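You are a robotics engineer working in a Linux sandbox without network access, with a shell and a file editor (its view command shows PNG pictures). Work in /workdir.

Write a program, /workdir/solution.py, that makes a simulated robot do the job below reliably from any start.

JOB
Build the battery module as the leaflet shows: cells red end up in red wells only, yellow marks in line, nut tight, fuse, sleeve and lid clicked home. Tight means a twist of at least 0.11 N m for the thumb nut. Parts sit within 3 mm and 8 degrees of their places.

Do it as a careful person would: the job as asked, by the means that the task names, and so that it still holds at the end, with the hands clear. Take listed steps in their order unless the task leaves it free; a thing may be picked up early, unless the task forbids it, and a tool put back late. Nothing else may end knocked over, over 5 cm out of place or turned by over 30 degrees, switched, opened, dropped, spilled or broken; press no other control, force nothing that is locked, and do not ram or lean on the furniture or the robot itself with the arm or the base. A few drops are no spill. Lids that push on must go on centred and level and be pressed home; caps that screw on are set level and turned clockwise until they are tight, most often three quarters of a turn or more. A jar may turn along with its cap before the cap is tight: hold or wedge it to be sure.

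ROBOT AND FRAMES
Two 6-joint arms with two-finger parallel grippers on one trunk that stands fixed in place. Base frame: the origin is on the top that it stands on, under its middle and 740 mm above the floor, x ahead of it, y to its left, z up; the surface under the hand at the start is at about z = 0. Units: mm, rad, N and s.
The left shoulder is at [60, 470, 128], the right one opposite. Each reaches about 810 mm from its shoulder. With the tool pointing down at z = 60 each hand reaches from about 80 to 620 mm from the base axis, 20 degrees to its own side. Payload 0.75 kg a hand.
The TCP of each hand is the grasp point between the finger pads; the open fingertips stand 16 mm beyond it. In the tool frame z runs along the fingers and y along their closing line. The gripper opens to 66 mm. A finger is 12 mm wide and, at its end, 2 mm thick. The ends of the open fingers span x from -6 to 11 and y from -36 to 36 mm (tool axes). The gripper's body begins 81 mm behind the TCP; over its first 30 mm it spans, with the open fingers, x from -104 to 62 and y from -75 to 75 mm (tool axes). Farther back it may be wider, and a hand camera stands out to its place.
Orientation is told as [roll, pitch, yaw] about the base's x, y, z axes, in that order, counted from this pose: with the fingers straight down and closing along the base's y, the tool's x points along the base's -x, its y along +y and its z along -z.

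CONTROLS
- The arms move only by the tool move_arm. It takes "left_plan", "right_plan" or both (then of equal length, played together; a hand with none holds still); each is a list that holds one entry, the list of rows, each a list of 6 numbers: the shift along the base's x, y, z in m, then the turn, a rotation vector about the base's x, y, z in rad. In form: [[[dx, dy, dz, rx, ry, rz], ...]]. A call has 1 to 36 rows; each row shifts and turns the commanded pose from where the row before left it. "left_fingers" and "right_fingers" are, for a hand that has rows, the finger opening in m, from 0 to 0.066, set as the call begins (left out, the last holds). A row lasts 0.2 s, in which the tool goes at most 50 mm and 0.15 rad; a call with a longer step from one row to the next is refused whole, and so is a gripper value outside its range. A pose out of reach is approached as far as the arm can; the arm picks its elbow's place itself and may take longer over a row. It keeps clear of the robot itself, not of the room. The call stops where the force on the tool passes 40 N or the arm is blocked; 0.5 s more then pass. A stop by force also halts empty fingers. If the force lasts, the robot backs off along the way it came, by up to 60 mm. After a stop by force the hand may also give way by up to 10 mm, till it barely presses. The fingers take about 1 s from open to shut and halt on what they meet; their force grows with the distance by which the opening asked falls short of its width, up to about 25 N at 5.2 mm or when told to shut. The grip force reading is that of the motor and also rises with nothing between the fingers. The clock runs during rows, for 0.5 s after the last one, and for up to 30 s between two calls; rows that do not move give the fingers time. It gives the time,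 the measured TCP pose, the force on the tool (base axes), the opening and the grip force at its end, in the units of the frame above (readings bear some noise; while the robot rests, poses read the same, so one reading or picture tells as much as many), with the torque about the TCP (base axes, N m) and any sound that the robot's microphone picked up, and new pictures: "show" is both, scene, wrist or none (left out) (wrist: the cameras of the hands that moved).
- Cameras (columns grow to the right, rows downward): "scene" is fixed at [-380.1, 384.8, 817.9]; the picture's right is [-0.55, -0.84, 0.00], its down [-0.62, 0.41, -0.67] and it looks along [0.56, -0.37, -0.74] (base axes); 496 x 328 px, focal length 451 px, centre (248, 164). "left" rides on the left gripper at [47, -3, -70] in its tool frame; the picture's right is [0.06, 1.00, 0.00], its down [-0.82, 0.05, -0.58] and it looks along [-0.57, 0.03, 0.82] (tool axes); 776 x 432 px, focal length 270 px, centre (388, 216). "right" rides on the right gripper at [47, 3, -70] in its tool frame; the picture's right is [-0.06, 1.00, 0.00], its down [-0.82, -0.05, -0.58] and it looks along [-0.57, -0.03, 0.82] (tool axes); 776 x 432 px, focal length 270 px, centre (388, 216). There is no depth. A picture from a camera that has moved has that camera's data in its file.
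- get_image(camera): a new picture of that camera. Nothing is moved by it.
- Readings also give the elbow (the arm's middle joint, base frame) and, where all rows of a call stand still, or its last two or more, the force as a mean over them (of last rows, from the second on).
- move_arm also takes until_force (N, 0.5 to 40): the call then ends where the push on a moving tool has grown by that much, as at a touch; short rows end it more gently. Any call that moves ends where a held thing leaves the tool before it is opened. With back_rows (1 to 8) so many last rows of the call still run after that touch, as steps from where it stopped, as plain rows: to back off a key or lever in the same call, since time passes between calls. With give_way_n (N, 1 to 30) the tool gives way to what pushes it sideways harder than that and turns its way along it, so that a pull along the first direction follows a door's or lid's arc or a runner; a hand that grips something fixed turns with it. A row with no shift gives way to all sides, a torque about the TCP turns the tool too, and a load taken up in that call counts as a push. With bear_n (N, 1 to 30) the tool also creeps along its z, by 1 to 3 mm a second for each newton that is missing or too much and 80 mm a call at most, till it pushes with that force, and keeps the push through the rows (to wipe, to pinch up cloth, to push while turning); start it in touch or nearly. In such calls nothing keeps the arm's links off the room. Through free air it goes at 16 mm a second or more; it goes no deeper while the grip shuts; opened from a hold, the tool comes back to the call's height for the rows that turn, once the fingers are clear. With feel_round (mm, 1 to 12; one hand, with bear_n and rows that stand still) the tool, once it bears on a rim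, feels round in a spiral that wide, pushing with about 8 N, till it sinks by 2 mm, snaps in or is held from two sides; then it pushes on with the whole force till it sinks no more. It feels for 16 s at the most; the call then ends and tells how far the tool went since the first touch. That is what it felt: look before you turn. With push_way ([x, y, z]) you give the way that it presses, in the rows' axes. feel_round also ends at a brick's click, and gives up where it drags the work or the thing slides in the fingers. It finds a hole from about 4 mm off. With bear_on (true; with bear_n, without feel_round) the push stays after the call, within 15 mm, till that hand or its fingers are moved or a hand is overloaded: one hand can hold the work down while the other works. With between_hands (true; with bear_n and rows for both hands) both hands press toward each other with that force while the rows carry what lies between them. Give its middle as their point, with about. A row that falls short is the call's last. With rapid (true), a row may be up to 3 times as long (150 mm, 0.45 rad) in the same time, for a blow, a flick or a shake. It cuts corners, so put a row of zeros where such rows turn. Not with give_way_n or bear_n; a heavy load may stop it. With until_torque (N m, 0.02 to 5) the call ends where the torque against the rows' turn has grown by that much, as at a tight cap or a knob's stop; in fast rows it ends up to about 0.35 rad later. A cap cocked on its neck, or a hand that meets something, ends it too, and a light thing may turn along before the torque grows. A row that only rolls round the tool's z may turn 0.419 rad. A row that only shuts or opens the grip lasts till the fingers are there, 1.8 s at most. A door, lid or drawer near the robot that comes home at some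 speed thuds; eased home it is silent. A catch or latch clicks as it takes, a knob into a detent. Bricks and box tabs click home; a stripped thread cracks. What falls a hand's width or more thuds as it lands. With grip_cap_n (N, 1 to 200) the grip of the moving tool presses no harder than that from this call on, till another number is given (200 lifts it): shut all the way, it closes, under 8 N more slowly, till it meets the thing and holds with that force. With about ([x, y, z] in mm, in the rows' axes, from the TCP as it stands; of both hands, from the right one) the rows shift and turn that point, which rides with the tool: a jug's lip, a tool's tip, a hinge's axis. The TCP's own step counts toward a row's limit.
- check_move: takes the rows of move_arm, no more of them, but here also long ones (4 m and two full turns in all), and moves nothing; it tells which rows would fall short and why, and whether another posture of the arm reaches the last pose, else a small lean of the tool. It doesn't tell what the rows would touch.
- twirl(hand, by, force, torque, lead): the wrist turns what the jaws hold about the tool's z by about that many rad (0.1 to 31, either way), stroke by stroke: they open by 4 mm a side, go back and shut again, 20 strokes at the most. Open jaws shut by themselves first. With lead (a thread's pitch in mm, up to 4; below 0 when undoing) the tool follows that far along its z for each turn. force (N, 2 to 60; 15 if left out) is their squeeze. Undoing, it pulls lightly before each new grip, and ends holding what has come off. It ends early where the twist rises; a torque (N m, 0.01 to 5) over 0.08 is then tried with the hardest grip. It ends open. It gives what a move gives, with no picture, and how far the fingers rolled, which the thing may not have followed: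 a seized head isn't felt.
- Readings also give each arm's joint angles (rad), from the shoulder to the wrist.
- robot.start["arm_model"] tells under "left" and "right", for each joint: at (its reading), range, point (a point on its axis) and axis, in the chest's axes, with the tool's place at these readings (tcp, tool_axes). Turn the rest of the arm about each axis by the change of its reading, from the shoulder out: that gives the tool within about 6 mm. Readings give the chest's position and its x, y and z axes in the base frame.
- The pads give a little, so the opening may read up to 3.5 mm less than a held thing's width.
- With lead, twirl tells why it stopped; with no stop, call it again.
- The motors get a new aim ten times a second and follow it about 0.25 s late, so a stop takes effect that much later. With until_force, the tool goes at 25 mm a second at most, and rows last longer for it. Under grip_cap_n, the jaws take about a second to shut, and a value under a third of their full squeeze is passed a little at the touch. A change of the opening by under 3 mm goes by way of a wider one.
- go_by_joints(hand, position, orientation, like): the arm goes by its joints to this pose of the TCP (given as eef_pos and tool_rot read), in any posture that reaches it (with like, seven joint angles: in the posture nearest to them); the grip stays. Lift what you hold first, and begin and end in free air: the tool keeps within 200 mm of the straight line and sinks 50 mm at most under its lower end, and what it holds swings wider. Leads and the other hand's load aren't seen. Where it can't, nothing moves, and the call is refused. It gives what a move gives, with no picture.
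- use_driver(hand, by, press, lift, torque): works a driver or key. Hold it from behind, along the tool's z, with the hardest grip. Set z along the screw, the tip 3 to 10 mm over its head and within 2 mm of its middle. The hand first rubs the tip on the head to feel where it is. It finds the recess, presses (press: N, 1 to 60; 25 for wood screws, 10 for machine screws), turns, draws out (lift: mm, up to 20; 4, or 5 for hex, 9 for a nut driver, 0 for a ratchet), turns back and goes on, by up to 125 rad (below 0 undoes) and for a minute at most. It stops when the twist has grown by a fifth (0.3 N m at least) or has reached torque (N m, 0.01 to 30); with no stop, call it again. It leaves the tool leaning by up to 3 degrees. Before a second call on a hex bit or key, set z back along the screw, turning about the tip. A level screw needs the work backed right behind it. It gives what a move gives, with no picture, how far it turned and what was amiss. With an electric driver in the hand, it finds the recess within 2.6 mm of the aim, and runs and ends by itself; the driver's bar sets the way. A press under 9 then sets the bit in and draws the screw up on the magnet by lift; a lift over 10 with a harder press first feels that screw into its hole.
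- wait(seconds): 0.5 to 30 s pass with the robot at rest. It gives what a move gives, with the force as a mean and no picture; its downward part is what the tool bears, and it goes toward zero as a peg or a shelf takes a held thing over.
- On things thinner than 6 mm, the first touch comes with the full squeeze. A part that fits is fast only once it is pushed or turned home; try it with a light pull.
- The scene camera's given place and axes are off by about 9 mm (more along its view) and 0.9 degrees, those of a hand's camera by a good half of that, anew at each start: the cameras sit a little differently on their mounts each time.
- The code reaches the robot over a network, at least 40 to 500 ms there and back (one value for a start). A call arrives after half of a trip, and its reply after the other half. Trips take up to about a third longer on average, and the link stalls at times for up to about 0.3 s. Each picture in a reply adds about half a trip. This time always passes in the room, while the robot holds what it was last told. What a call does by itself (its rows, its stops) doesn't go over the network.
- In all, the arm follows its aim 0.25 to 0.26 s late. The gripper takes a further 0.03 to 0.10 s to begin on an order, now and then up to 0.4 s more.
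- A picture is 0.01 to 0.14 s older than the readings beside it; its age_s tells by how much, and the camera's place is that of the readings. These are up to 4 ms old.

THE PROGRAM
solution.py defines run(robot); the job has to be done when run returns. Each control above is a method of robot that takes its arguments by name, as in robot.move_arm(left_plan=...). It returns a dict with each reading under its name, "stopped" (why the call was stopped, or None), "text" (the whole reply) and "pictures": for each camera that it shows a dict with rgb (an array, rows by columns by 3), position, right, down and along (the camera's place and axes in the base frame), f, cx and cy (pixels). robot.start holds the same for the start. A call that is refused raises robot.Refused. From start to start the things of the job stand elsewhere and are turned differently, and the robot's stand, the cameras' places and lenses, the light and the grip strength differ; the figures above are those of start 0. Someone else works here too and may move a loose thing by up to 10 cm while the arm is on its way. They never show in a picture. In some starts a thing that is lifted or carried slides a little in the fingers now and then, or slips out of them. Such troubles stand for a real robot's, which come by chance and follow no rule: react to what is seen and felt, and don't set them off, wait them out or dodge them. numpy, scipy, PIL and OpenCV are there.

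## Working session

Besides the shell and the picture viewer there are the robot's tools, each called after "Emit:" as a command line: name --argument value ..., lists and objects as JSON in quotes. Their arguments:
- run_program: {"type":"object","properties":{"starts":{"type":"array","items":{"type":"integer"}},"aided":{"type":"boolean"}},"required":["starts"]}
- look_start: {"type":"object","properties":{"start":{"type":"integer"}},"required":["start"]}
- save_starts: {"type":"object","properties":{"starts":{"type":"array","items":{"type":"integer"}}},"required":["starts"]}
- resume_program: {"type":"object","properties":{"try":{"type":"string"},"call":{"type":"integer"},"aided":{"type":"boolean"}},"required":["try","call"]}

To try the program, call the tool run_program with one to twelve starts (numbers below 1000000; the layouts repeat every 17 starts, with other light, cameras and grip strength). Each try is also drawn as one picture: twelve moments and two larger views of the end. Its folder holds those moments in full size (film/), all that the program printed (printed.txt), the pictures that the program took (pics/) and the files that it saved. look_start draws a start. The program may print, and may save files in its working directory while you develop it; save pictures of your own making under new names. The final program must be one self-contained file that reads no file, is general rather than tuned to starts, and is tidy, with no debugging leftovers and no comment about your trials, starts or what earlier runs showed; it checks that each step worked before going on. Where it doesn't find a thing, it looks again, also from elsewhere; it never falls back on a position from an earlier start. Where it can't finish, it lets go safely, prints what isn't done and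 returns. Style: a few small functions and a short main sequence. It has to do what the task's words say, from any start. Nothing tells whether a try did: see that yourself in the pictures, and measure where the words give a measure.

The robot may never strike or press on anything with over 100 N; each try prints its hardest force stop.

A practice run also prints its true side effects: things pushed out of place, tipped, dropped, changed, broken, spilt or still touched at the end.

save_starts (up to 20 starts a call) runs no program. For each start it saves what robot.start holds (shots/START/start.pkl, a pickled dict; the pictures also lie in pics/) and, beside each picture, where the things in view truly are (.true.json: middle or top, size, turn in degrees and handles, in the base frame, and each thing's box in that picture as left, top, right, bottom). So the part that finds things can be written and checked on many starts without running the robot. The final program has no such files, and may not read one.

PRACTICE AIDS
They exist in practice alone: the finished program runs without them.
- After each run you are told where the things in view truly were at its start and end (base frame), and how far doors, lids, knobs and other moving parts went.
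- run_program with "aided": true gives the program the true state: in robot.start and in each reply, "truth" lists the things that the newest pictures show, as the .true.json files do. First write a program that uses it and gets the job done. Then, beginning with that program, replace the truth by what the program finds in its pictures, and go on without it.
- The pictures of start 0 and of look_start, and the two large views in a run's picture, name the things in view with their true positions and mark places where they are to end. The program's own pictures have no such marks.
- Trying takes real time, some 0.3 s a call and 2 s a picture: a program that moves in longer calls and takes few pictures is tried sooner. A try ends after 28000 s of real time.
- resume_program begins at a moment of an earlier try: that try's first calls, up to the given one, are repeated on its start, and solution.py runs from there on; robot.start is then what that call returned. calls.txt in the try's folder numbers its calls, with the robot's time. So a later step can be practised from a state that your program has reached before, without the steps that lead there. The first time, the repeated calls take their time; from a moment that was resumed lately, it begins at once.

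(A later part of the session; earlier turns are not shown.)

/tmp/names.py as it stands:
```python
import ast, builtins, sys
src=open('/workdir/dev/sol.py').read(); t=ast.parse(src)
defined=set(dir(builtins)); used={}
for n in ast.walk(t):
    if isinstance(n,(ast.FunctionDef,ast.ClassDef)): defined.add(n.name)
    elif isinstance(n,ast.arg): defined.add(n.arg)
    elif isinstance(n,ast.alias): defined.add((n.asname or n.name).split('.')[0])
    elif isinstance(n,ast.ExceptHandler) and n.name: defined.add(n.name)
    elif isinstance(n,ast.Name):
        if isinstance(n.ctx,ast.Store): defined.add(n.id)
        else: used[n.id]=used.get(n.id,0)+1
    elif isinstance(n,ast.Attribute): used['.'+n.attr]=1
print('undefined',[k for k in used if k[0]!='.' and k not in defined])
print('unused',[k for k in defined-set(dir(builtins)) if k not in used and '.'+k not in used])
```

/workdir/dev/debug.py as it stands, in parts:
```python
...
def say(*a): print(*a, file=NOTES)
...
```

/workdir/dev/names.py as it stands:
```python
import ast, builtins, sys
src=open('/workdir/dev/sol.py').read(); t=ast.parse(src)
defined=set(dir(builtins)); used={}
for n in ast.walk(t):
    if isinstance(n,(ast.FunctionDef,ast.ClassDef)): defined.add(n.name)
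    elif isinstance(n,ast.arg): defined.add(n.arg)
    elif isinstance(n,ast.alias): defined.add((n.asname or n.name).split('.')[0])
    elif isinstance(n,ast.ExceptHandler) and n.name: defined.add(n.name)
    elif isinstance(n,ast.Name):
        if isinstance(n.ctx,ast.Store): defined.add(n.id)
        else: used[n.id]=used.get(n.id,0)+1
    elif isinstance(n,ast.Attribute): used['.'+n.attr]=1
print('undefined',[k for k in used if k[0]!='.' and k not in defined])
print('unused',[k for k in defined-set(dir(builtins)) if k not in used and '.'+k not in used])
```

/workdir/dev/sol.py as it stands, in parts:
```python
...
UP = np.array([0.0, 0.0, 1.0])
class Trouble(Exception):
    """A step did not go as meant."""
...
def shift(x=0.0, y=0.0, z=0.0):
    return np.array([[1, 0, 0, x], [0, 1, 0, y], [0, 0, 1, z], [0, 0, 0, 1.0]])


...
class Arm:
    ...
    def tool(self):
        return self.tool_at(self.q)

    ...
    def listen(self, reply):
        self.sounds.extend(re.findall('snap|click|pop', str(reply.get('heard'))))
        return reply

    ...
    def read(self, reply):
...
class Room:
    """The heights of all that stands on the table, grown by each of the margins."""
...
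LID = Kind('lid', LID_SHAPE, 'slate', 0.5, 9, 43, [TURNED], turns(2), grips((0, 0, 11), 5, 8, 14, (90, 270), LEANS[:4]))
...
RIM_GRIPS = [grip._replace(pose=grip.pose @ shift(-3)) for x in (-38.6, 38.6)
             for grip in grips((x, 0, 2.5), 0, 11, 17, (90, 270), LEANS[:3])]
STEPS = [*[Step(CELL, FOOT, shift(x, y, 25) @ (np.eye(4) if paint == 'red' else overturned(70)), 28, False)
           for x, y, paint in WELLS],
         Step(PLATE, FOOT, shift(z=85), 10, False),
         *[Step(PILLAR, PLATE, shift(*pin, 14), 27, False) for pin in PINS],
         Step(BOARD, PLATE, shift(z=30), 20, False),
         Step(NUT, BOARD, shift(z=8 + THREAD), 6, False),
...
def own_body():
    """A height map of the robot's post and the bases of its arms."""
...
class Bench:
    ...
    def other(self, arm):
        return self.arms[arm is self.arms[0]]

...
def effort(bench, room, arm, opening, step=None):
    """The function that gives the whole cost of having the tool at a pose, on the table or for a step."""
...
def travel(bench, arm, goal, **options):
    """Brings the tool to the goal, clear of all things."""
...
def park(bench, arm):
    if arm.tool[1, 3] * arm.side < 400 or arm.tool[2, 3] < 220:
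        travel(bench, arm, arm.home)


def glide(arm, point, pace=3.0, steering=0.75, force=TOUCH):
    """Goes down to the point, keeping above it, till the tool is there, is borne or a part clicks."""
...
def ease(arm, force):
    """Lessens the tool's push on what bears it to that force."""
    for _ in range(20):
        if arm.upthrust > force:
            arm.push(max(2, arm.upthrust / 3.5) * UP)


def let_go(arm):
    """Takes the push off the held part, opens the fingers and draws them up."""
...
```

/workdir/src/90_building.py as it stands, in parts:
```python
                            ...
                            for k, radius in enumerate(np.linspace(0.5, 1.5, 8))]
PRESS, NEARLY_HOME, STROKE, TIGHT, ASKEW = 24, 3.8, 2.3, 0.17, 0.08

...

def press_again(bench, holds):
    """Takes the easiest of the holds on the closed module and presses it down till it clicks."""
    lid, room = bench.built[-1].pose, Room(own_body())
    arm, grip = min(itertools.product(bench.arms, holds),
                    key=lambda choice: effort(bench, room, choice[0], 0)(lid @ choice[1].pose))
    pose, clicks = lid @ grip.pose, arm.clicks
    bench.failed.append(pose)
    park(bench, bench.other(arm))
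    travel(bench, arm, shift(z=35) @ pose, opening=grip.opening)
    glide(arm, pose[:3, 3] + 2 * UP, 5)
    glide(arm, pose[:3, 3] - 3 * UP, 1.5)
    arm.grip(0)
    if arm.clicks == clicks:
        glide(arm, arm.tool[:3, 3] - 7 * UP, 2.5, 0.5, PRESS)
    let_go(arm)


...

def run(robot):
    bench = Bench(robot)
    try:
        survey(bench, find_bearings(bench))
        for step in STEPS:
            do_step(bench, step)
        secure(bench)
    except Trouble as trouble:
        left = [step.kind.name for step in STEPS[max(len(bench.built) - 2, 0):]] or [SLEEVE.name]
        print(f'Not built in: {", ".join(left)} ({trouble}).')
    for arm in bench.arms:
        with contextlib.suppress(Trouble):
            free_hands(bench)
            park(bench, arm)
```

```bash
cd /workdir/runs/055_start55; grep -E "^TR|heard|grip  " notes.txt | cut -c1-150 | head -70
```

```text
  10 r grip       [ 502.7 -251.7   18.2    1.   -15.2   33.3] F [-0.4 -0.9  3.9] w 7.0  
  28 r glide      [292.8  -0.4 173.5  -0.8 -15.9  90.9] F [ 2.   1.5 15.3] w 7.0  {'heard': 'snap, pop'}
  32 r grip       [292.5  -0.9 172.5  -0.3 -15.   90.9] F [-4.1 -8.   1.6] w 15.2  
TR first [([285.0, 1.0, 93.0], -88.0), ([285.0, 1.0, 161.0], -90.0)] 2
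  49 r grip       [254.3   0.9 172.8  -0.7 -16.   90.1] F [1.4 1.  5.5] w 18.0  
  51 r glide      [254.4   1.6 172.7  -0.9 -16.8  90.1] F [ 3.1  6.8 11.9] w 11.5  {'heard': 'snap'}
  54 r grip       [250.7   1.1 172.9  -0.5 -16.4  90.4] F [-1.2 -0.3  4.3] w 19.2  
TR pressed rim [6] [([285.0, 0.0, 93.0], -89.0), ([285.0, 0.0, 161.0], -90.0)] 3
  70 r grip       [254.    1.4 172.9  -0.3 -15.9  90.6] F [0.6 2.5 6.2] w 10.5  
  76 r ease       [253.3   0.6 172.5  -0.6 -16.8  90.4] F [-3.  -4.1  5.2] w 10.5  {'heard': 'pop'}
  78 r grip       [250.7  -0.8 173.1  -0.2 -16.2  90.5] F [-5.7 -8.4  3.4] w 17.2  
TR pressed rim [6] [([284.0, 0.0, 94.0], -88.0), ([284.0, 0.0, 162.0], -89.0)] 2
  99 l grip       [253.9   3.7 174.3   0.8 -16.8 -90.6] F [ 4.  -7.9  8.5] w 11.0  {'heard': 'snap'}
  101 l grip       [250.6   4.  174.2   0.5 -16.5 -90.8] F [-0.5  0.8  1.9] w 18.0  
TR pressed rim [6] [([285.0, 0.0, 93.0], -88.0), ([285.0, 0.0, 161.0], -89.0)] 3
  116 r grip       [254.1   1.7 172.8  -0.4 -15.5  90.5] F [4.2 6.9 9.4] w 10.5  
  119 r glide      [253.8   1.7 172.6  -1.  -16.6  90.9] F [ 2.4  3.8 14.5] w 10.5  {'heard': 'pop'}
  124 r grip       [251.    1.5 172.5  -0.3 -16.1  91. ] F [-2.1 -2.7  5.4] w 17.2  
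TR pressed rim [6] [([284.0, 0.0, 94.0], -87.0), ([284.0, 0.0, 162.0], -89.0)] 2
  143 l grip       [255.9   4.  174.4   1.  -16.8 -90.6] F [ 2.1 -2.9  8.2] w 19.5  
  147 l glide      [257.8   4.3 173.9   1.5 -18.  -91. ] F [ 2.5 -4.2 15.1] w 19.2  {'heard': 'snap'}
  148 l ease       [257.7   4.7 173.9   1.4 -17.9 -91. ] F [-1.1  0.3  8.4] w 19.2  {'heard': 'pop'}
  151 l grip       [254.    5.7 174.1   0.9 -17.2 -91.3] F [-3.8  5.9  4.4] w 26.5  
TR pressed rim [6] [([284.0, 0.0, 94.0], -88.0), ([284.0, 0.0, 162.0], -89.0)] 2
  168 r grip       [290.7   1.  172.7  -0.4 -15.   90.5] F [4.  8.5 5. ] w 7.0  
  186 r grip       [290.8  -0.5 173.1  -0.9 -16.1  90.3] F [-1.2 -5.4  3.3] w 14.5  
TR pressed bar [6] [([283.0, 0.0, 94.0], -89.0), ([283.0, 0.0, 162.0], -90.0)] 2
  210 l grip       [328.4   3.3 174.8   0.7 -16.4 -90.4] F [ 3.5 -3.5  5.4] w 10.8  {'heard': 'snap'}
  212 l grip       [328.1   5.2 174.9   0.5 -15.9 -90.5] F [-2.9  5.6  0. ] w 18.5  
TR pressed rim [6] [([284.0, 0.0, 93.0], -91.0), ([284.0, 0.0, 161.0], -92.0)] 3
  231 l grip       [256.4   3.7 174.4   0.9 -16.8 -90.5] F [ 1.2 -4.2  5.1] w 17.8  
  235 l glide      [256.    3.4 174.1   1.4 -17.9 -90.9] F [ 0.1 -1.4 16.7] w 16.8  {'heard': 'pop'}
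  239 l grip       [253.3   4.3 174.1   0.7 -17.1 -91. ] F [-4.7  5.3  3.5] w 23.8  
TR pressed rim [6] [([284.0, 0.0, 93.0], -91.0), ([284.0, 0.0, 161.0], -93.0)] 2
  260 l grip       [327.8   3.7 174.8   0.7 -16.2 -90.1] F [-0.3  3.4  1. ] w 10.8  
  282 l grip       [328.7   6.2 174.8   1.8 -17.1 -90.3] F [1.7 0.4 6.5] w 17.0  
TR pressed rim [6] [([283.0, 0.0, 93.0], -91.0), ([283.0, 0.0, 161.0], -92.0)] 2
  298 r grip       [291.3   0.8 172.8   0.1 -15.   90.7] F [ 4.2 10.4  6.5] w 7.0  
  316 r grip       [293.1  -0.3 173.   -0.9 -15.9  90.1] F [-1.8 -8.   2.7] w 14.8  
TR pressed bar [6] [([284.0, 1.0, 94.0], -89.0), ([285.0, 1.0, 162.0], -90.0)] 2
  339 l grip       [331.3  11.3 173.1  -0.9  15.6  89.4] F [-3.2  4.3  4.4] w 10.2  
  350 l ease       [329.8  11.2 172.4  -1.7  17.7  88.6] F [-4.7  3.7 12.2] w 10.2  {'heard': 'snap'}
  355 l grip       [332.1  13.7 172.7  -1.2  16.3  89.4] F [-3.2  5.   2.9] w 17.0  {'heard': 'pop'}
TR pressed rim [6] [([285.0, 1.0, 93.0], -86.0), ([285.0, 1.0, 161.0], -87.0)] 2
  372 r grip       [292.3  -0.1 172.1   0.5  15.8 -89.7] F [1.9 4.5 4.2] w 7.0  
  391 r grip       [292.8  -1.9 171.7   1.2  16.9 -89.9] F [-2.7 -6.3  4.1] w 14.5  
TR pressed bar [6] [([285.0, 0.0, 94.0], -90.0), ([285.0, 0.0, 162.0], -91.0)] 2
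  413 l grip       [252.2   4.2 174.4   0.7 -16.9 -90.9] F [ 0.7 -2.8  7.6] w 10.8  
  419 l glide      [254.    4.2 174.    1.4 -18.4 -91.2] F [ 1.  -3.1 16.6] w 10.5  {'heard': 'snap'}
  424 l grip       [250.    6.2 174.2   0.4 -17.1 -91.3] F [-4.   4.5  3.7] w 18.5  {'heard': 'pop'}
TR pressed rim [6] [([284.0, 0.0, 94.0], -94.0), ([284.0, 0.0, 162.0], -95.0)] 2
  445 l grip       [291.4   6.4 173.   -0.3  14.7  90.1] F [ 1.6 -4.1  1.2] w 7.0  
```

```bash
cd /workdir/dev; python3 - <<'E'
p='/workdir/src/90_building.py'; s=open(p).read()
a=s.index('def press_again'); b=s.index('def run(robot)')
s=s[:a]+'''def press_again(bench, holds, squeeze, pace, force):
    """Takes the easiest of the holds on the closed module and presses, down and toward its middle, till it clicks."""
    lid, room = bench.built[-1].pose, Room(own_body())
    arm, grip = min(itertools.product(bench.arms, holds),
                    key=lambda choice: effort(bench, room, choice[0], 0)(lid @ choice[1].pose))
    pose, clicks = lid @ grip.pose, arm.clicks
    bench.failed.append(pose)
    park(bench, bench.other(arm))
    travel(bench, arm, shift(z=35) @ pose, opening=grip.opening)
    glide(arm, pose[:3, 3], 5)
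    ease(arm, 5)
    arm.grip(0, grip_cap_n=squeeze)
    if arm.clicks == clicks:
        glide(arm, arm.tool[:3, 3] + (lid - pose)[:3, 3] / 16 - 7 * UP, pace, 0.5, force)
    let_go(arm)


def secure(bench):
    """The lid's click may jolt the sleeve off its catch; it is gently pressed home again, and the lid if need be."""
    catches = sum(step.clicks for step in STEPS)
    for way in [(RIM_GRIPS, 7, 1.2, 14), (LID.grips, 200, 3, PRESS)] * 6:
        if bench.catches < catches:
            with contextlib.suppress(Trouble):
                press_again(bench, *way)
    if bench.catches < catches:
        raise Trouble('a catch has let go')


'''+s[b:]
s=s.replace('''PRESS, NEARLY_HOME, STROKE, TIGHT, ASKEW = 24, 3.8, 2.3, 0.17, 0.08''','''PRESS, NEARLY_HOME, STROKE, TIGHT = 24, 3.8, 2.3, 0.17''')
open(p,'w').write(s)
E
cd .. && cat > tmp/exp.py <<'E'
def tr(text):
    r = BENCH[0].arms[0].listen(BENCH[0].arms[0].robot.get_image(camera='scene')); t = {t['name']: t for t in r['truth']}; say('TR', text, [(t[k]['centre'], t[k]['yaw']) for k in ('module sleeve', 'module lid') if k in t], BENCH[0].catches); return t
_secure, _press_again = secure, press_again
def press_again(bench, holds, *a):
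    _press_again(bench, holds, *a); tr(f'pressed {"rim" if holds is RIM_GRIPS else "bar"} {a}')
def secure(bench):
    bench.sounds[:0] = ['snap', 'snap']; tr('first')
    _secure(bench)
    for k in range(8):
        if CALLS[0] > 330: break
        press_again(bench, RIM_GRIPS, 7, 5, 22); bench.failed.pop(); _secure(bench)
STEP_BUDGET = 450
E
dev/build.sh dev/debug.py tmp/resume.py tmp/exp.py && python3 dev/names.py
```

```text
1812 solution.py
undefined []
unused ['_']
```

Emit:
resume_program --try "028_start55" --call 713 --aided true

```text
start 55: the program ran to its end; ended at 1556 s after 341 calls; force stops 0; side effects: none; picture: runs/056_start55/film.png
truly, at the start (base frame, mm): battery cell middle [114.0, 324.0, 35.0], turned 66.0 degrees; battery cell middle [345.0, 283.0, 43.0], turned -110.0 degrees; battery cell middle [411.0, 312.0, 43.0], turned -110.0 degrees; battery cell middle [328.0, 236.0, 43.0], turned -110.0 degrees; battery cell middle [377.0, 218.0, 43.0], turned -110.0 degrees; battery cell middle [178.0, 83.0, 35.0], turned 96.0 degrees; battery cell middle [394.0, 265.0, 43.0], turned -110.0 degrees; link plate middle [248.0, -146.0, 25.0], turned -2.0 degrees; contact pillar middle [368.0, -396.0, 8.0], turned 122.0 degrees; control board middle [486.0, -256.0, 23.0], turned -48.0 degrees; thumb nut middle [163.0, 12.0, 10.0], turned -96.0 degrees; module sleeve middle [407.0, -108.0, 68.0], turned -7.0 degrees; module lid middle [494.0, -255.0, 8.0], turned -146.0 degrees; module foot middle [281.0, 0.0, 31.0], turned -90.0 degrees; cell board middle [361.0, 250.0, 11.0], turned -110.0 degrees; parts board middle [260.0, -295.0, 8.0], turned -90.0 degrees
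truly, at the end (base frame, mm): link plate middle [284.0, 0.0, 110.0], turned -90.0 degrees; control board middle [284.0, 0.0, 122.0], turned -92.0 degrees; thumb nut middle [284.0, 0.0, 133.0], turned -132.0 degrees; pink fuse middle [283.0, -27.0, 135.0], turned -94.0 degrees; module sleeve middle [284.0, 0.0, 93.0], turned -89.0 degrees; module lid middle [284.0, 0.0, 161.0], turned -91.0 degrees; parts board middle [260.0, -295.0, 8.0], turned -90.0 degrees; cell board middle [358.0, 252.0, 11.0], turned -109.0 degrees; ring binder middle [660.0, -600.0, 159.0], turned -88.0 degrees; pencil middle [693.0, -444.0, 89.0], turned -29.0 degrees; pen middle [696.0, -475.0, 75.0], turned 29.0 degrees
```

```bash
cd /workdir/runs/056_start55; grep -E "^TR|heard|grip  " notes.txt | cut -c1-150 | head -70
```

```text
  10 r grip       [ 502.3 -251.1   18.     0.7  -15.4   33.6] F [-0.7 -0.9  3.7] w 7.0  
  28 r glide      [292.4  -1.1 173.4  -1.  -15.9  90.7] F [ 3.2  1.6 16. ] w 7.0  {'heard': 'snap, pop'}
  31 r grip       [292.6  -1.4 172.9  -0.9 -15.7  90.7] F [ 0.7 -5.3  4.3] w 14.8  
TR first [([285.0, 1.0, 94.0], -88.0), ([285.0, 1.0, 162.0], -90.0)] 2
  46 r grip       [255.   -0.5 172.9  -0.2 -15.6  90.4] F [3.8 8.6 4.7] w 10.5  
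  59 r grip       [253.5  -0.7 173.3   0.  -17.   91.6] F [-6.5 -4.2  5.7] w 16.5  
TR pressed rim (7, 1.2, 14) [([286.0, -1.0, 94.0], -88.0), ([286.0, -1.0, 162.0], -89.0)] 2
  74 l grip       [291.5   4.9 176.    0.2 -15.5 -90.4] F [ 4.8 -7.5  4. ] w 7.0  
  91 l grip       [292.9   5.4 174.8   1.3 -17.1 -90.6] F [-1.1  4.9  5.2] w 14.2  
TR pressed bar (200, 3, 24) [([285.0, -1.0, 94.0], -90.0), ([285.0, -1.0, 162.0], -91.0)] 2
  112 r grip       [329.3   1.6 172.8  -0.4 -14.9  90.4] F [4.6 5.1 1.6] w 10.5  
  133 r grip       [325.6  -0.8 172.8  -1.1 -15.8  89.4] F [-1.8 -9.4  1.8] w 17.8  
TR pressed rim (7, 1.2, 14) [([284.0, -1.0, 94.0], -90.0), ([284.0, -1.0, 162.0], -91.0)] 2
  148 l grip       [291.    5.1 175.1   0.1  14.4  89.8] F [ 2.8 -5.8  1.9] w 7.0  
  166 l grip       [291.9   5.4 172.2  -0.9  16.2  89.5] F [ 3.2 -3.8  9.5] w 15.0  
TR pressed bar (200, 3, 24) [([284.0, -1.0, 94.0], -89.0), ([284.0, -1.0, 162.0], -90.0)] 2
  181 r grip       [254.   -0.2 173.   -0.2 -15.   90.7] F [1.8 4.9 4.3] w 10.2  
  191 r grip       [252.1   0.4 172.8  -0.  -16.   91.5] F [-5.2 -4.1  5.7] w 16.8  
TR pressed rim (7, 1.2, 14) [([285.0, -1.0, 93.0], -89.0), ([285.0, -1.0, 161.0], -90.0)] 2
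  206 l grip       [291.9   4.9 174.9   0.5 -15.3 -90.2] F [ 5.8 -7.7  2.8] w 7.0  
  225 l grip       [293.3   7.2 174.7   0.8 -16.9 -90.9] F [-2.7  5.9  3.2] w 15.2  
TR pressed bar (200, 3, 24) [([285.0, 0.0, 93.0], -90.0), ([285.0, 0.0, 161.0], -91.0)] 2
  239 r grip       [330.   -4.1 171.3   0.5  15.5 -89.5] F [-0.5  2.4  2.5] w 10.2  
  261 r grip       [327.2  -5.6 171.1   1.7  16.8 -90.8] F [ 2.5 -2.8  5.3] w 17.5  
  262 r let_go     [318.   -4.1 184.1   0.2  15.1 -89.8] F [-4.4 -9.3 -3.2] w 18.5  {'heard': 'snap'}
TR pressed rim (7, 1.2, 14) [([284.0, 0.0, 93.0], -90.0), ([284.0, 0.0, 161.0], -91.0)] 3
  273 r grip       [328.5   2.2 172.8   0.1 -14.6  90.1] F [4.5 7.8 2.4] w 10.2  
  280 r glide      [328.8   1.7 172.5  -1.9 -18.   89.7] F [ 4.8  2.5 21.7] w 10.5  {'heard': 'pop'}
  285 r ease       [327.9   0.9 172.9  -1.5 -17.4  89.2] F [ 0.5 -6.9  6.2] w 10.5  {'heard': 'snap'}
  289 r grip       [328.1  -0.6 172.8  -1.4 -16.2  89.1] F [-1.9 -8.6  2.6] w 17.5  
TR pressed rim (7, 5, 22) [([284.0, 0.0, 93.0], -90.0), ([284.0, 0.0, 161.0], -92.0)] 3
  301 r grip       [328.4   2.5 173.   -0.2 -14.9  90.4] F [2.1 2.7 0.3] w 10.5  
  307 r glide      [328.5   2.  172.6  -2.1 -17.8  90. ] F [ 5.4  3.3 19.5] w 10.5  {'heard': 'pop'}
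  315 r grip       [328.3   0.4 173.   -1.3 -16.5  89.5] F [-0.6 -6.6  3.9] w 16.8  
TR pressed rim (7, 5, 22) [([283.0, 0.0, 94.0], -90.0), ([283.0, 0.0, 162.0], -92.0)] 2
  329 r grip       [330.    0.8 173.   -0.2 -14.8  90.2] F [3.5 4.2 2.8] w 10.5  
  335 r glide      [328.3   1.1 172.7  -0.8 -15.5  89.9] F [7.2 7.9 7.4] w 10.5  {'heard': 'snap'}
  337 r grip       [328.2   0.1 172.5  -0.6 -15.3  89.8] F [7.6 8.2 6.9] w 18.2  
TR pressed rim (7, 1.2, 14) [([284.0, 0.0, 93.0], -89.0), ([284.0, 0.0, 161.0], -91.0)] 3
```

```bash
cd /workdir/runs/056_start55 && grep -E "^  (4[3-9]|5[0-6]|11[0-9]|12[0-9]|13[0-1]|18[0-8]|32[7-9]|33[0-5]) " notes.txt | cut -c1-110
```

```text
  43 r glide      [251.5   1.9 173.4  -0.3 -15.4  90.8] F [ 3.4 10.4  6. ] w 28.0  
  44 r glide      [252.4   1.2 173.4  -0.3 -15.5  90.9] F [ 3.3 11.   6.1] w 28.0  
  45 r glide      [252.3   0.8 172.6  -0.2 -15.6  90.9] F [ 2.2 10.7  5.2] w 27.8  
  46 r grip       [255.   -0.5 172.9  -0.2 -15.6  90.4] F [3.8 8.6 4.7] w 10.5  
  47 r glide      [255.3   0.5 172.9  -0.4 -15.9  90.6] F [2.3 8.4 7.2] w 10.5  
  48 r glide      [255.4   0.5 172.8  -0.5 -16.1  90.8] F [2.2 9.4 8.9] w 10.5  
  49 r glide      [255.4   0.6 172.8  -0.4 -16.2  90.8] F [1.4 9.  9.2] w 10.5  
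  50 r glide      [255.3   0.5 172.9  -0.5 -16.5  91. ] F [ 1.4  8.7 11. ] w 10.5  
  51 r glide      [255.4   0.6 172.9  -0.6 -16.6  91.1] F [-0.2  7.5 10.5] w 10.5  
  52 r glide      [255.4   0.7 172.9  -0.6 -16.8  91.2] F [-0.2  6.1 11.7] w 10.5  
  53 r glide      [255.5   0.7 172.9  -0.6 -17.   91.3] F [-0.7  6.8 11.9] w 10.2  
  54 r glide      [255.5   0.7 172.9  -0.6 -17.1  91.6] F [-2.6  5.  12.8] w 10.2  
  55 r glide      [255.5   0.6 172.9  -0.8 -17.3  91.6] F [-1.3  5.2 14.5] w 10.2  
  56 r glide      [255.5   0.6 172.8  -0.8 -17.4  91.6] F [-1.6  6.5 15. ] w 10.2  
  110 r glide      [329.8   1.5 172.5  -0.1 -15.2  90.3] F [ 7.1 11.1  8.3] w 28.0  
  111 r ease       [329.3   1.4 172.6  -0.  -15.1  90.3] F [1.4 0.6 1.5] w 28.0  
  112 r grip       [329.3   1.6 172.8  -0.4 -14.9  90.4] F [4.6 5.1 1.6] w 10.5  
  113 r glide      [329.3   1.6 172.8  -0.5 -15.2  90.2] F [4.  5.4 3.7] w 10.5  
  114 r glide      [329.2   1.6 172.7  -0.6 -15.3  90.1] F [ 8.5 11.2  8. ] w 10.5  
  115 r glide      [328.9   1.1 172.7  -0.7 -15.6  90.1] F [10.5 12.   8.6] w 10.5  
  116 r glide      [328.8   1.1 172.8  -0.8 -15.7  90.1] F [ 8.3 11.1  9.1] w 10.5  
  117 r glide      [328.5   1.1 172.5  -0.8 -15.8  89.9] F [9.8 9.5 8.9] w 10.5  
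  118 r glide      [328.4   1.  172.5  -0.9 -15.9  89.9] F [ 9.  10.3 10.4] w 10.5  
  119 r glide      [328.3   0.9 172.4  -1.  -16.   89.8] F [10.9 10.5 10.2] w 10.5  
  120 r glide      [328.2   1.  172.4  -1.1 -16.2  89.8] F [ 9.2  9.7 12.2] w 10.5  
  121 r glide      [328.1   1.  172.5  -1.2 -16.2  89.8] F [ 9.   7.6 11.1] w 10.5  
  122 r glide      [328.    0.9 172.4  -1.3 -16.3  89.6] F [ 9.7  8.2 12.2] w 10.5  
  123 r glide      [327.8   0.8 172.5  -1.4 -16.4  89.6] F [ 8.6  8.5 12.4] w 10.5  
  124 r glide      [327.8   0.9 172.5  -1.4 -16.4  89.6] F [ 8.1  6.1 13.5] w 10.5  
  125 r glide      [327.8   1.  172.5  -1.5 -16.5  89.6] F [ 8.3  5.6 14.9] w 10.5  
  126 r glide      [327.7   1.  172.5  -1.6 -16.6  89.5] F [ 8.3  5.  14.2] w 10.5  
  127 r glide      [327.7   1.1 172.5  -1.6 -16.7  89.5] F [ 7.3  4.9 14.6] w 10.5  
  128 r glide      [327.7   1.2 172.6  -1.7 -16.8  89.6] F [ 7.6  4.8 16.4] w 10.5  
  129 r ease       [327.5   1.  172.6  -1.7 -16.7  89.5] F [ 1.3 -5.2  6.5] w 10.5  
  130 r ease       [327.3   0.7 172.7  -1.5 -16.6  89.3] F [ 5.  -1.4  8.3] w 10.5  
  131 r ease       [327.3   0.7 172.8  -1.5 -16.5  89.3] F [ 1.8 -3.6  4.5] w 10.5  
  180 r ease       [253.6   1.1 172.6  -0.  -15.2  90.6] F [1.8 5.6 5.2] w 28.8  
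  181 r grip       [254.   -0.2 173.   -0.2 -15.   90.7] F [1.8 4.9 4.3] w 10.2  
  182 r glide      [253.7   0.3 172.8  -0.4 -15.3  90.8] F [2.4 5.7 4.6] w 10.2  
  183 r glide      [253.6   0.2 172.8  -0.3 -15.5  90.9] F [ 3.2 10.  10. ] w 10.2  
  184 r glide      [253.7   0.2 172.8  -0.3 -15.6  91. ] F [ 2.2  8.5 11.1] w 10.2  
  185 r glide      [253.7   0.4 172.8  -0.3 -15.9  91.1] F [ 0.8  5.7 12.4] w 10.2  
  186 r glide      [253.9   0.5 172.8  -0.3 -16.1  91.2] F [ 0.9  5.8 13.7] w 10.2  
  187 r glide      [254.2   1.  172.7  -0.3 -16.3  91.2] F [ 1.   4.5 13.7] w 10.2  
  188 r glide      [254.3   1.1 172.7  -0.4 -16.5  91.4] F [-1.3  3.8 15. ] w 10.2  
  327 r glide      [330.6   1.5 173.2  -0.1 -14.9  90.2] F [ 9.3 13.1  7.4] w 27.5  
  328 r glide      [330.7   1.6 173.1  -0.1 -14.9  90.2] F [ 8.6 12.4  6.1] w 27.5  
  329 r grip       [330.    0.8 173.   -0.2 -14.8  90.2] F [3.5 4.2 2.8] w 10.5  
  330 r glide      [330.1   0.6 172.7  -0.4 -14.9  90.1] F [ 9.8 11.9  7. ] w 10.5  
  331 r glide      [329.9   0.4 172.7  -0.5 -15.2  90. ] F [ 8.9 11.2  6.9] w 10.5  
  332 r glide      [329.5  -0.3 172.9  -0.6 -15.3  89.9] F [4.  4.2 3.6] w 10.5  
  333 r glide      [329.3  -0.4 173.   -0.6 -15.3  89.8] F [6.5 7.1 6.8] w 10.5  
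  334 r glide      [329.    0.3 172.7  -0.7 -15.4  89.8] F [6.5 9.1 7.7] w 10.5  
  335 r glide      [328.3   1.1 172.7  -0.8 -15.5  89.9] F [7.2 7.9 7.4] w 10.5  {'heard': 'snap'}
```

```bash
cd /workdir/runs; for d in 052_start* 053_start*; do awk '/^== step 14/{p=1} p' $d/notes.txt | awk '/^truth/{p=1} p' | grep -B2 -m1 "heard" | cut -c1-110 | sed "s/^/${d##*start}/"; done
```

```text
65  731 r glide      [244.5 -49.1 170.8  -0.9  -1.4  88.9] F [ 3.6 11.2  8.8] w 28.5  
65  732 r glide      [244.6 -49.1 170.8  -0.9  -1.5  88.9] F [ 2.3 10.3  8.8] w 28.1  
65  733 r grip       [246.  -50.  171.4  -1.   -1.8  88.7] F [2.7 9.5 7.5] w 9.9  {'heard': 'snap'}
70  1010 l glide      [250.2  45.3 171.2   0.3  -0.5 -90.7] F [  3.4 -10.3   7.6] w 27.9  
70  1011 l glide      [250.1  45.5 171.3   0.4  -0.8 -90.8] F [  4.1 -11.    8.9] w 27.9  
70  1012 l grip       [251.3  47.6 171.5   0.6  -0.5 -90.6] F [ 2.2 -4.4  6.9] w 9.5  {'heard': 'snap'}
72  770 r glide      [252.2  -1.6 172.   -0.9 -16.2  92.4] F [4.4 8.3 8.4] w 27.7  
72  771 r glide      [252.2  -1.5 172.   -1.1 -16.3  92.4] F [ 2.4  6.3 10.3] w 27.7  
72  772 r grip       [252.2  -1.  172.3  -1.2 -16.7  92.6] F [3.7 4.6 8.3] w 9.8  {'heard': 'snap'}
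75  780 r glide      [248.4 -96.5 170.6  -0.6  -0.6  90.8] F [1.9 6.5 7.1] w 27.8  
75  781 r glide      [248.5 -96.4 170.5  -0.6  -0.6  90.7] F [2.7 5.5 9.2] w 27.8  
75  782 r grip       [249.2 -95.5 170.7  -1.   -1.2  90.6] F [3.3 5.  8. ] w 9.9  {'heard': 'snap'}
76  711 r grip       [244.5   0.3 173.5  -0.7 -15.7  88.6] F [2.4 9.2 7.6] w 9.9  
76  712 r glide      [244.2  -0.  173.5  -0.8 -16.2  88.5] F [ 4.4  7.9 10.2] w 9.7  
76  713 r glide      [244.2   0.6 173.5  -0.9 -16.5  88.5] F [ 2.7  6.4 13.1] w 9.7  {'heard': 'snap'}
81  723 r glide      [198.9  -0.3 172.4  -0.7 -15.8  90.1] F [2.6 5.9 7.5] w 27.4  
81  724 r glide      [198.8  -0.5 172.4  -0.8 -16.1  90.1] F [3.7 8.1 9. ] w 27.6  
81  725 r grip       [198.3   0.4 172.8  -1.1 -16.2  90.3] F [3.  5.7 6.9] w 9.9  {'heard': 'snap'}
82  778 r glide      [244.6 -52.9 172.8  -1.2 -16.6  89.6] F [2.3 6.  9.5] w 27.5  
82  779 r grip       [244.9 -53.5 173.4  -1.2 -16.6  89.5] F [-0.7 -0.1  5.5] w 9.9  
82  780 r glide      [245.1 -52.7 173.4  -1.3 -16.8  89.5] F [ 3.   3.2 11.2] w 9.9  {'heard': 'snap'}
83  803 l glide      [245.9  92.9 171.3   0.2  -1.  -90.4] F [ 2.6 -4.2  6.7] w 27.9  
83  804 l glide      [247.5  93.4 170.8   0.2  -1.1 -90.3] F [ 1.1 -6.9  9.1] w 27.9  
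83  805 l grip       [247.3  93.6 171.1   0.   -1.2 -90.3] F [-0.1 -1.2  5.3] w 10.2  {'heard': 'snap'}
84  776 l glide      [243.4  49.9 170.6   0.1  -0.7 -91. ] F [  3.7 -10.1   7.6] w 27.8  
84  777 l glide      [243.4  50.  170.6   0.1  -0.8 -91. ] F [  3.1 -10.3   9.6] w 27.8  
84  778 l grip       [244.   50.6 171.   -0.1  -1.  -90.9] F [ 2.2 -5.9  7.2] w 9.8  {'heard': 'snap'}
87  776 l glide      [251.5  46.8 171.9  -0.3  -0.2 -90.8] F [ 0.4 -5.8  5.7] w 27.7  
87  777 l glide      [251.6  46.6 171.9  -0.2  -0.3 -90.8] F [ 3.1 -7.9  8.9] w 27.5  
87  778 l grip       [253.4  46.7 171.8   0.   -0.5 -90.8] F [ 1.7 -5.2  6.8] w 10.1  {'heard': 'snap'}
```

```bash
cd /workdir/dev; python3 - <<'E'
p='/workdir/src/90_building.py'; s=open(p).read()
a=s.index('def press_again'); b=s.index('def run(robot)')
s=s[:a]+'''def press_again(bench, holds, force):
    """Takes the easiest of the holds on the closed module and presses it down till it clicks."""
    lid, room = bench.built[-1].pose, Room(own_body())
    arm, grip = min(itertools.product(bench.arms, holds),
                    key=lambda choice: effort(bench, room, choice[0], 0)(lid @ choice[1].pose))
    pose, clicks = lid @ grip.pose, arm.clicks
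    bench.failed.append(pose)
    park(bench, bench.other(arm))
    travel(bench, arm, shift(z=35) @ pose, opening=grip.opening)
    glide(arm, pose[:3, 3] + 2 * UP, 5)
    glide(arm, pose[:3, 3] - 3 * UP, 1.5)
    arm.grip(0)
    if arm.clicks == clicks:
        glide(arm, arm.tool[:3, 3] - 7 * UP, 2.5, 0.5, force)
    let_go(arm)


def secure(bench):
    """The lid's click may jolt the sleeve off its catch; it is pressed home again, and then the lid if need be."""
    catches = sum(step.clicks for step in STEPS)
    for holds, force in [(RIM_GRIPS, 0.75 * PRESS), (LID.grips, PRESS)] * 6:
        if bench.catches < catches:
            with contextlib.suppress(Trouble):
                press_again(bench, holds, force)
    if bench.catches < catches:
        raise Trouble('a catch has let go')


'''+s[b:]
open(p,'w').write(s)
E
cd ..; cat > tmp/exp.py <<'E'
LAST = 12
def secure(bench): pass
E
dev/build.sh dev/debug.py tmp/resume.py tmp/exp.py && python3 dev/names.py
```

```text
1802 solution.py
undefined []
unused ['_']
```

```bash
cd /workdir/runs; grep -H -B3 -E "^TROUBLE.*(slipped|left the tool)" 0*/notes.txt | grep -v ' fit ' | sed 's#/notes.txt##' | cut -c1-150 | grep -v '^--' | awk '{k=$1; sub(/[-:].*/,"",k); n[k]++; if(n[k]<=4) print}' | head -60
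```

```text
021_start10-  188 l glide      [121.2 328.1  69.3  -0.1 -15.   63.6] F [-1.5 -1.4  4. ] w 36.8 
021_start10-  189 l grip       [121.2 328.2  69.1  -0.1 -15.2  63.6] F [ 0.6 -0.1  4.2] w 19.8 
021_start10-  190 l lift       [119.9 328.   95.5   0.6 -16.   63.9] F [-0.8 -3.   0.8] w 0.0 {'stopped': 'stopped in row 9 (left hand): the held thin
021_start10:TROUBLE 190 stopped in row 9 (left hand): the held thing left the tool; the commanded pose is now the measured one
024_start28-  572 l lift       [312.1 115.7  46.   17.4 -33.1 -54.9] F [-0.2  0.1 -9.2] w 25.2  
024_start28-  574 l travel     [209.9  56.3  58.1  -1.4  43.9  44.4] F [ 1.9 -2.6 -3. ] w 0.0  {'stopped': 'stopped in row 33 (left hand): the held th
024_start28:TROUBLE 574 stopped in row 33 (left hand): the held thing left the tool; the commanded pose is now the measured one
024_start28-  632 r lift       [196.2 -27.6  62.7   8.9  -4.4  24.2] F [-0.1 -1.  -7.8] w 25.8  
024_start30-  476 r roll       [ 229.3   -2.9  143.8    0.4    2.1 -156.4] F [-2.7 -6.3 -0.2] w 36.2 tw -0.14 
024_start30-  477 r grip       [ 229.    -2.6  143.8    0.3    2.  -156.2] F [-3.7 -7.1  0.2] w 3.2  
024_start30-  478 r roll       [229.5  -2.7 142.9  -0.8   1.7 164.7] F [-2.3 -3.7 -1.8] w 0.0 tw -0.08 {'stopped': 'stopped in row 6 (right hand): the
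024_start30:TROUBLE 478 stopped in row 6 (right hand): the held thing left the tool; the commanded pose is now the measured one
025_start18-  69 l glide      [301.2 214.   78.4   0.6  -0.5 -47.2] F [ 2.  -0.5  2.9] w 37.0  
025_start18-  70 l grip       [301.  214.   78.    0.6  -0.5 -47.2] F [ 2.4 -0.8  5.6] w 19.8  
025_start18-  71 l lift       [301.4 214.6 103.1   0.9   1.4 -46.8] F [0.1 1.5 0.2] w 0.0  {'stopped': 'stopped in row 11 (left hand): the held thing 
025_start18:TROUBLE 71 stopped in row 11 (left hand): the held thing left the tool; the commanded pose is now the measured one
025_start22-  163 r lift       [225.3 125.4  98.5  -0.5 -14.8  76.8] F [ -3.7 -17.   -5. ] w 19.6  
025_start22-  165 r travel     [236.7  50.3 230.6  -0.5 -14.1  76.8] F [ -5.  -13.5  -7. ] w 0.0  {'stopped': 'stopped in row 9 (right hand): the held
025_start22:TROUBLE 165 stopped in row 9 (right hand): the held thing left the tool; the commanded pose is now the measured one
026_start43-  381 r lift       [ 402.5 -277.4   43.6    0.3  -13.7   34. ] F [-1.4 -0.4 -6.8] w 9.8  
026_start43-  383 r travel     [ 378.6 -225.   166.8    0.1  -11.9   32.2] F [9.1 4.9 1.1] w 0.0  {'stopped': 'stopped in row 9 (right hand): the held
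026_start43:TROUBLE 383 stopped in row 9 (right hand): the held thing left the tool; the commanded pose is now the measured one
026_start43-  513 r lift       [ 379.5 -384.4   51.2   26.    -5.1  134.8] F [-0.9 -1.  -6.9] w 54.3  
027_start34-  149 l glide      [246.4 215.5  77.8   0.1 -14.5 -62.3] F [1.7 0.3 4.1] w 36.7  
027_start34-  150 l grip       [246.  215.3  77.4  -0.  -14.6 -62.2] F [ 0.8 -0.6  5. ] w 19.9  
027_start34-  151 l lift       [246.9 214.8 104.6  -0.3 -13.2 -62.8] F [ 0.4 -0.8 -3.5] w 0.0  
027_start34:TROUBLE 152 the cell has slipped out
027_start36-  225 l lift       [359.4 356.9 101.    0.    1.9 -21.9] F [-0.1 -0.3 -5.7] w 19.9  
027_start36-  227 l travel     [364.2 350.9 226.5   0.4   2.1 -23.2] F [ 7.4 -3.5  3.2] w 0.0  {'stopped': 'stopped in row 8 (left hand): the held thi
027_start36:TROUBLE 227 stopped in row 8 (left hand): the held thing left the tool; the commanded pose is now the measured one
052_start66-  419 r lift       [ 315.7 -258.2   44.4    0.9    7.6   17.5] F [-0.8 -0.8 -6.7] w 54.4  
052_start66-  421 r travel     [ 313.8 -245.4  166.2    0.7    7.5   21. ] F [8.2 6.7 1.7] w 0.0  {'stopped': 'stopped in row 8 (right hand): the held
052_start66:TROUBLE 421 stopped in row 8 (right hand): the held thing left the tool; the commanded pose is now the measured one
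053_start80-  229 l glide      [310.1 294.   77.7   0.5 -14.6 -22.7] F [-0.8 -1.2  3.9] w 36.9  
053_start80-  230 l grip       [310.6 294.1  77.1   0.2 -14.8 -22.4] F [-0.1 -2.8  5.2] w 19.8  
053_start80-  231 l lift       [309.1 294.8 102.    0.8 -13.2 -22. ] F [ 0.5  2.6 -6. ] w 0.0  
053_start80:TROUBLE 232 the cell has slipped out
053_start85-  70 r glide      [108.6  25.2  68.6   0.4  -0.2  48. ] F [0.7 2.5 2.9] w 37.1  
053_start85-  71 r grip       [108.   25.   67.1   0.4  -0.   48. ] F [ 0.  -5.   2.5] w 20.0  
053_start85-  72 r lift       [105.7  26.3  91.9  -0.5   1.1  47.8] F [ 0.6  1.1 -4.2] w 0.0  
053_start85:TROUBLE 73 the cell has slipped out
```

```bash
cd /workdir && awk 'length > 120 {print FILENAME":"FNR": "$0}' src/*.py | sed 's#src/##'
```

```text
30_vision.py:129:         pulls = np.c_[normals, -(normals * local[:, :2]).sum(1) / local[:, 2]] * self.focal / local[:, 2:] @ seen[:3, :3]
30_vision.py:130:         return ((targets - self.project(carry(pose, points))) * normals).sum(1), np.c_[pulls, np.cross(points, pulls)], found
30_vision.py:148:         with_them, without = (cast(scene + self.fingers, self.eye, self.rays(pixels))[1] for scene in (solids + others, others))
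50_parts.py:71: ANY_YAW, LEANS, ANY_LEAN = range(0, 360, 15), (0, 15, -15, 30, -30, 45), (0, 15, -15, 30, -30, 45, -45, 60, -60, 85, -85)
50_parts.py:76: PLATE = Kind('link plate', PLATE_SHAPE, 'white', 0.5, 12, 38, [TURNED], turns(1), grips((0, 0, 25), 7, 14, 14, (0, 180), LEANS))
50_parts.py:79: BOARD = Kind('control board', BOARD_SHAPE, 'green', 0.3, 8, 32, [PROPPED], turns(1), grips((0, 0, 5), 4, 55, 11, (90, 270), LEANS))
50_parts.py:83:             grips((0, 0, 19), 7, 12, 16, (0, 180), ANY_LEAN, 24) + grips((0, 0, 19), 7, 14, 14, (90, 270), ANY_LEAN, 24))
55_bench.py:9:         stamp(heights, [Rod('black', 0, height, radius, (60, y)) for height, radius in ((12, 100), (120, 89), (150, 62))])
60_finding.py:22:     """The points where the views agree best on a round patch of the paint at each of the heights, after their scores."""
60_finding.py:42:         open_way = view.frames(view.project(corners)) & (cast(others + view.fingers, view.eye, corners - view.eye)[0] > 0.97)
60_finding.py:84:         guesses = sorted((likeliest(views, kind.shape, pose, point, scene) for pose in poses), key=lambda guess: -guess[0])
60_finding.py:99:     seeds = ((score, point, postures) for heights, postures, more in searches if postures for paint in kind.paints.split()
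60_finding.py:145:     tables = [cv2.erode(np.uint8((norm((view.tints() - MEAN_TINTS[0]) * [1, 1, 0.4], axis=2) < 0.1) & (view.steepness > 0)), None)
60_finding.py:154:     """The heights of the robot and of the tall things at the back, the places where parts may be, and the bare places."""
60_finding.py:158:     tall = cv2.morphologyEx(np.uint8(hidden > 150), cv2.MORPH_CLOSE, disc(8)) & cv2.erode(table, disc(16)) & (ahead > 400)
70_plan.py:25:     """A cost for how near the hand comes to other things; endless where staying that much higher would not clear them."""
70_plan.py:109:             yield cheapest(best_transfer(bench, room, other, rest) for rest in rests(bench, room, other, False, part.middle))
```

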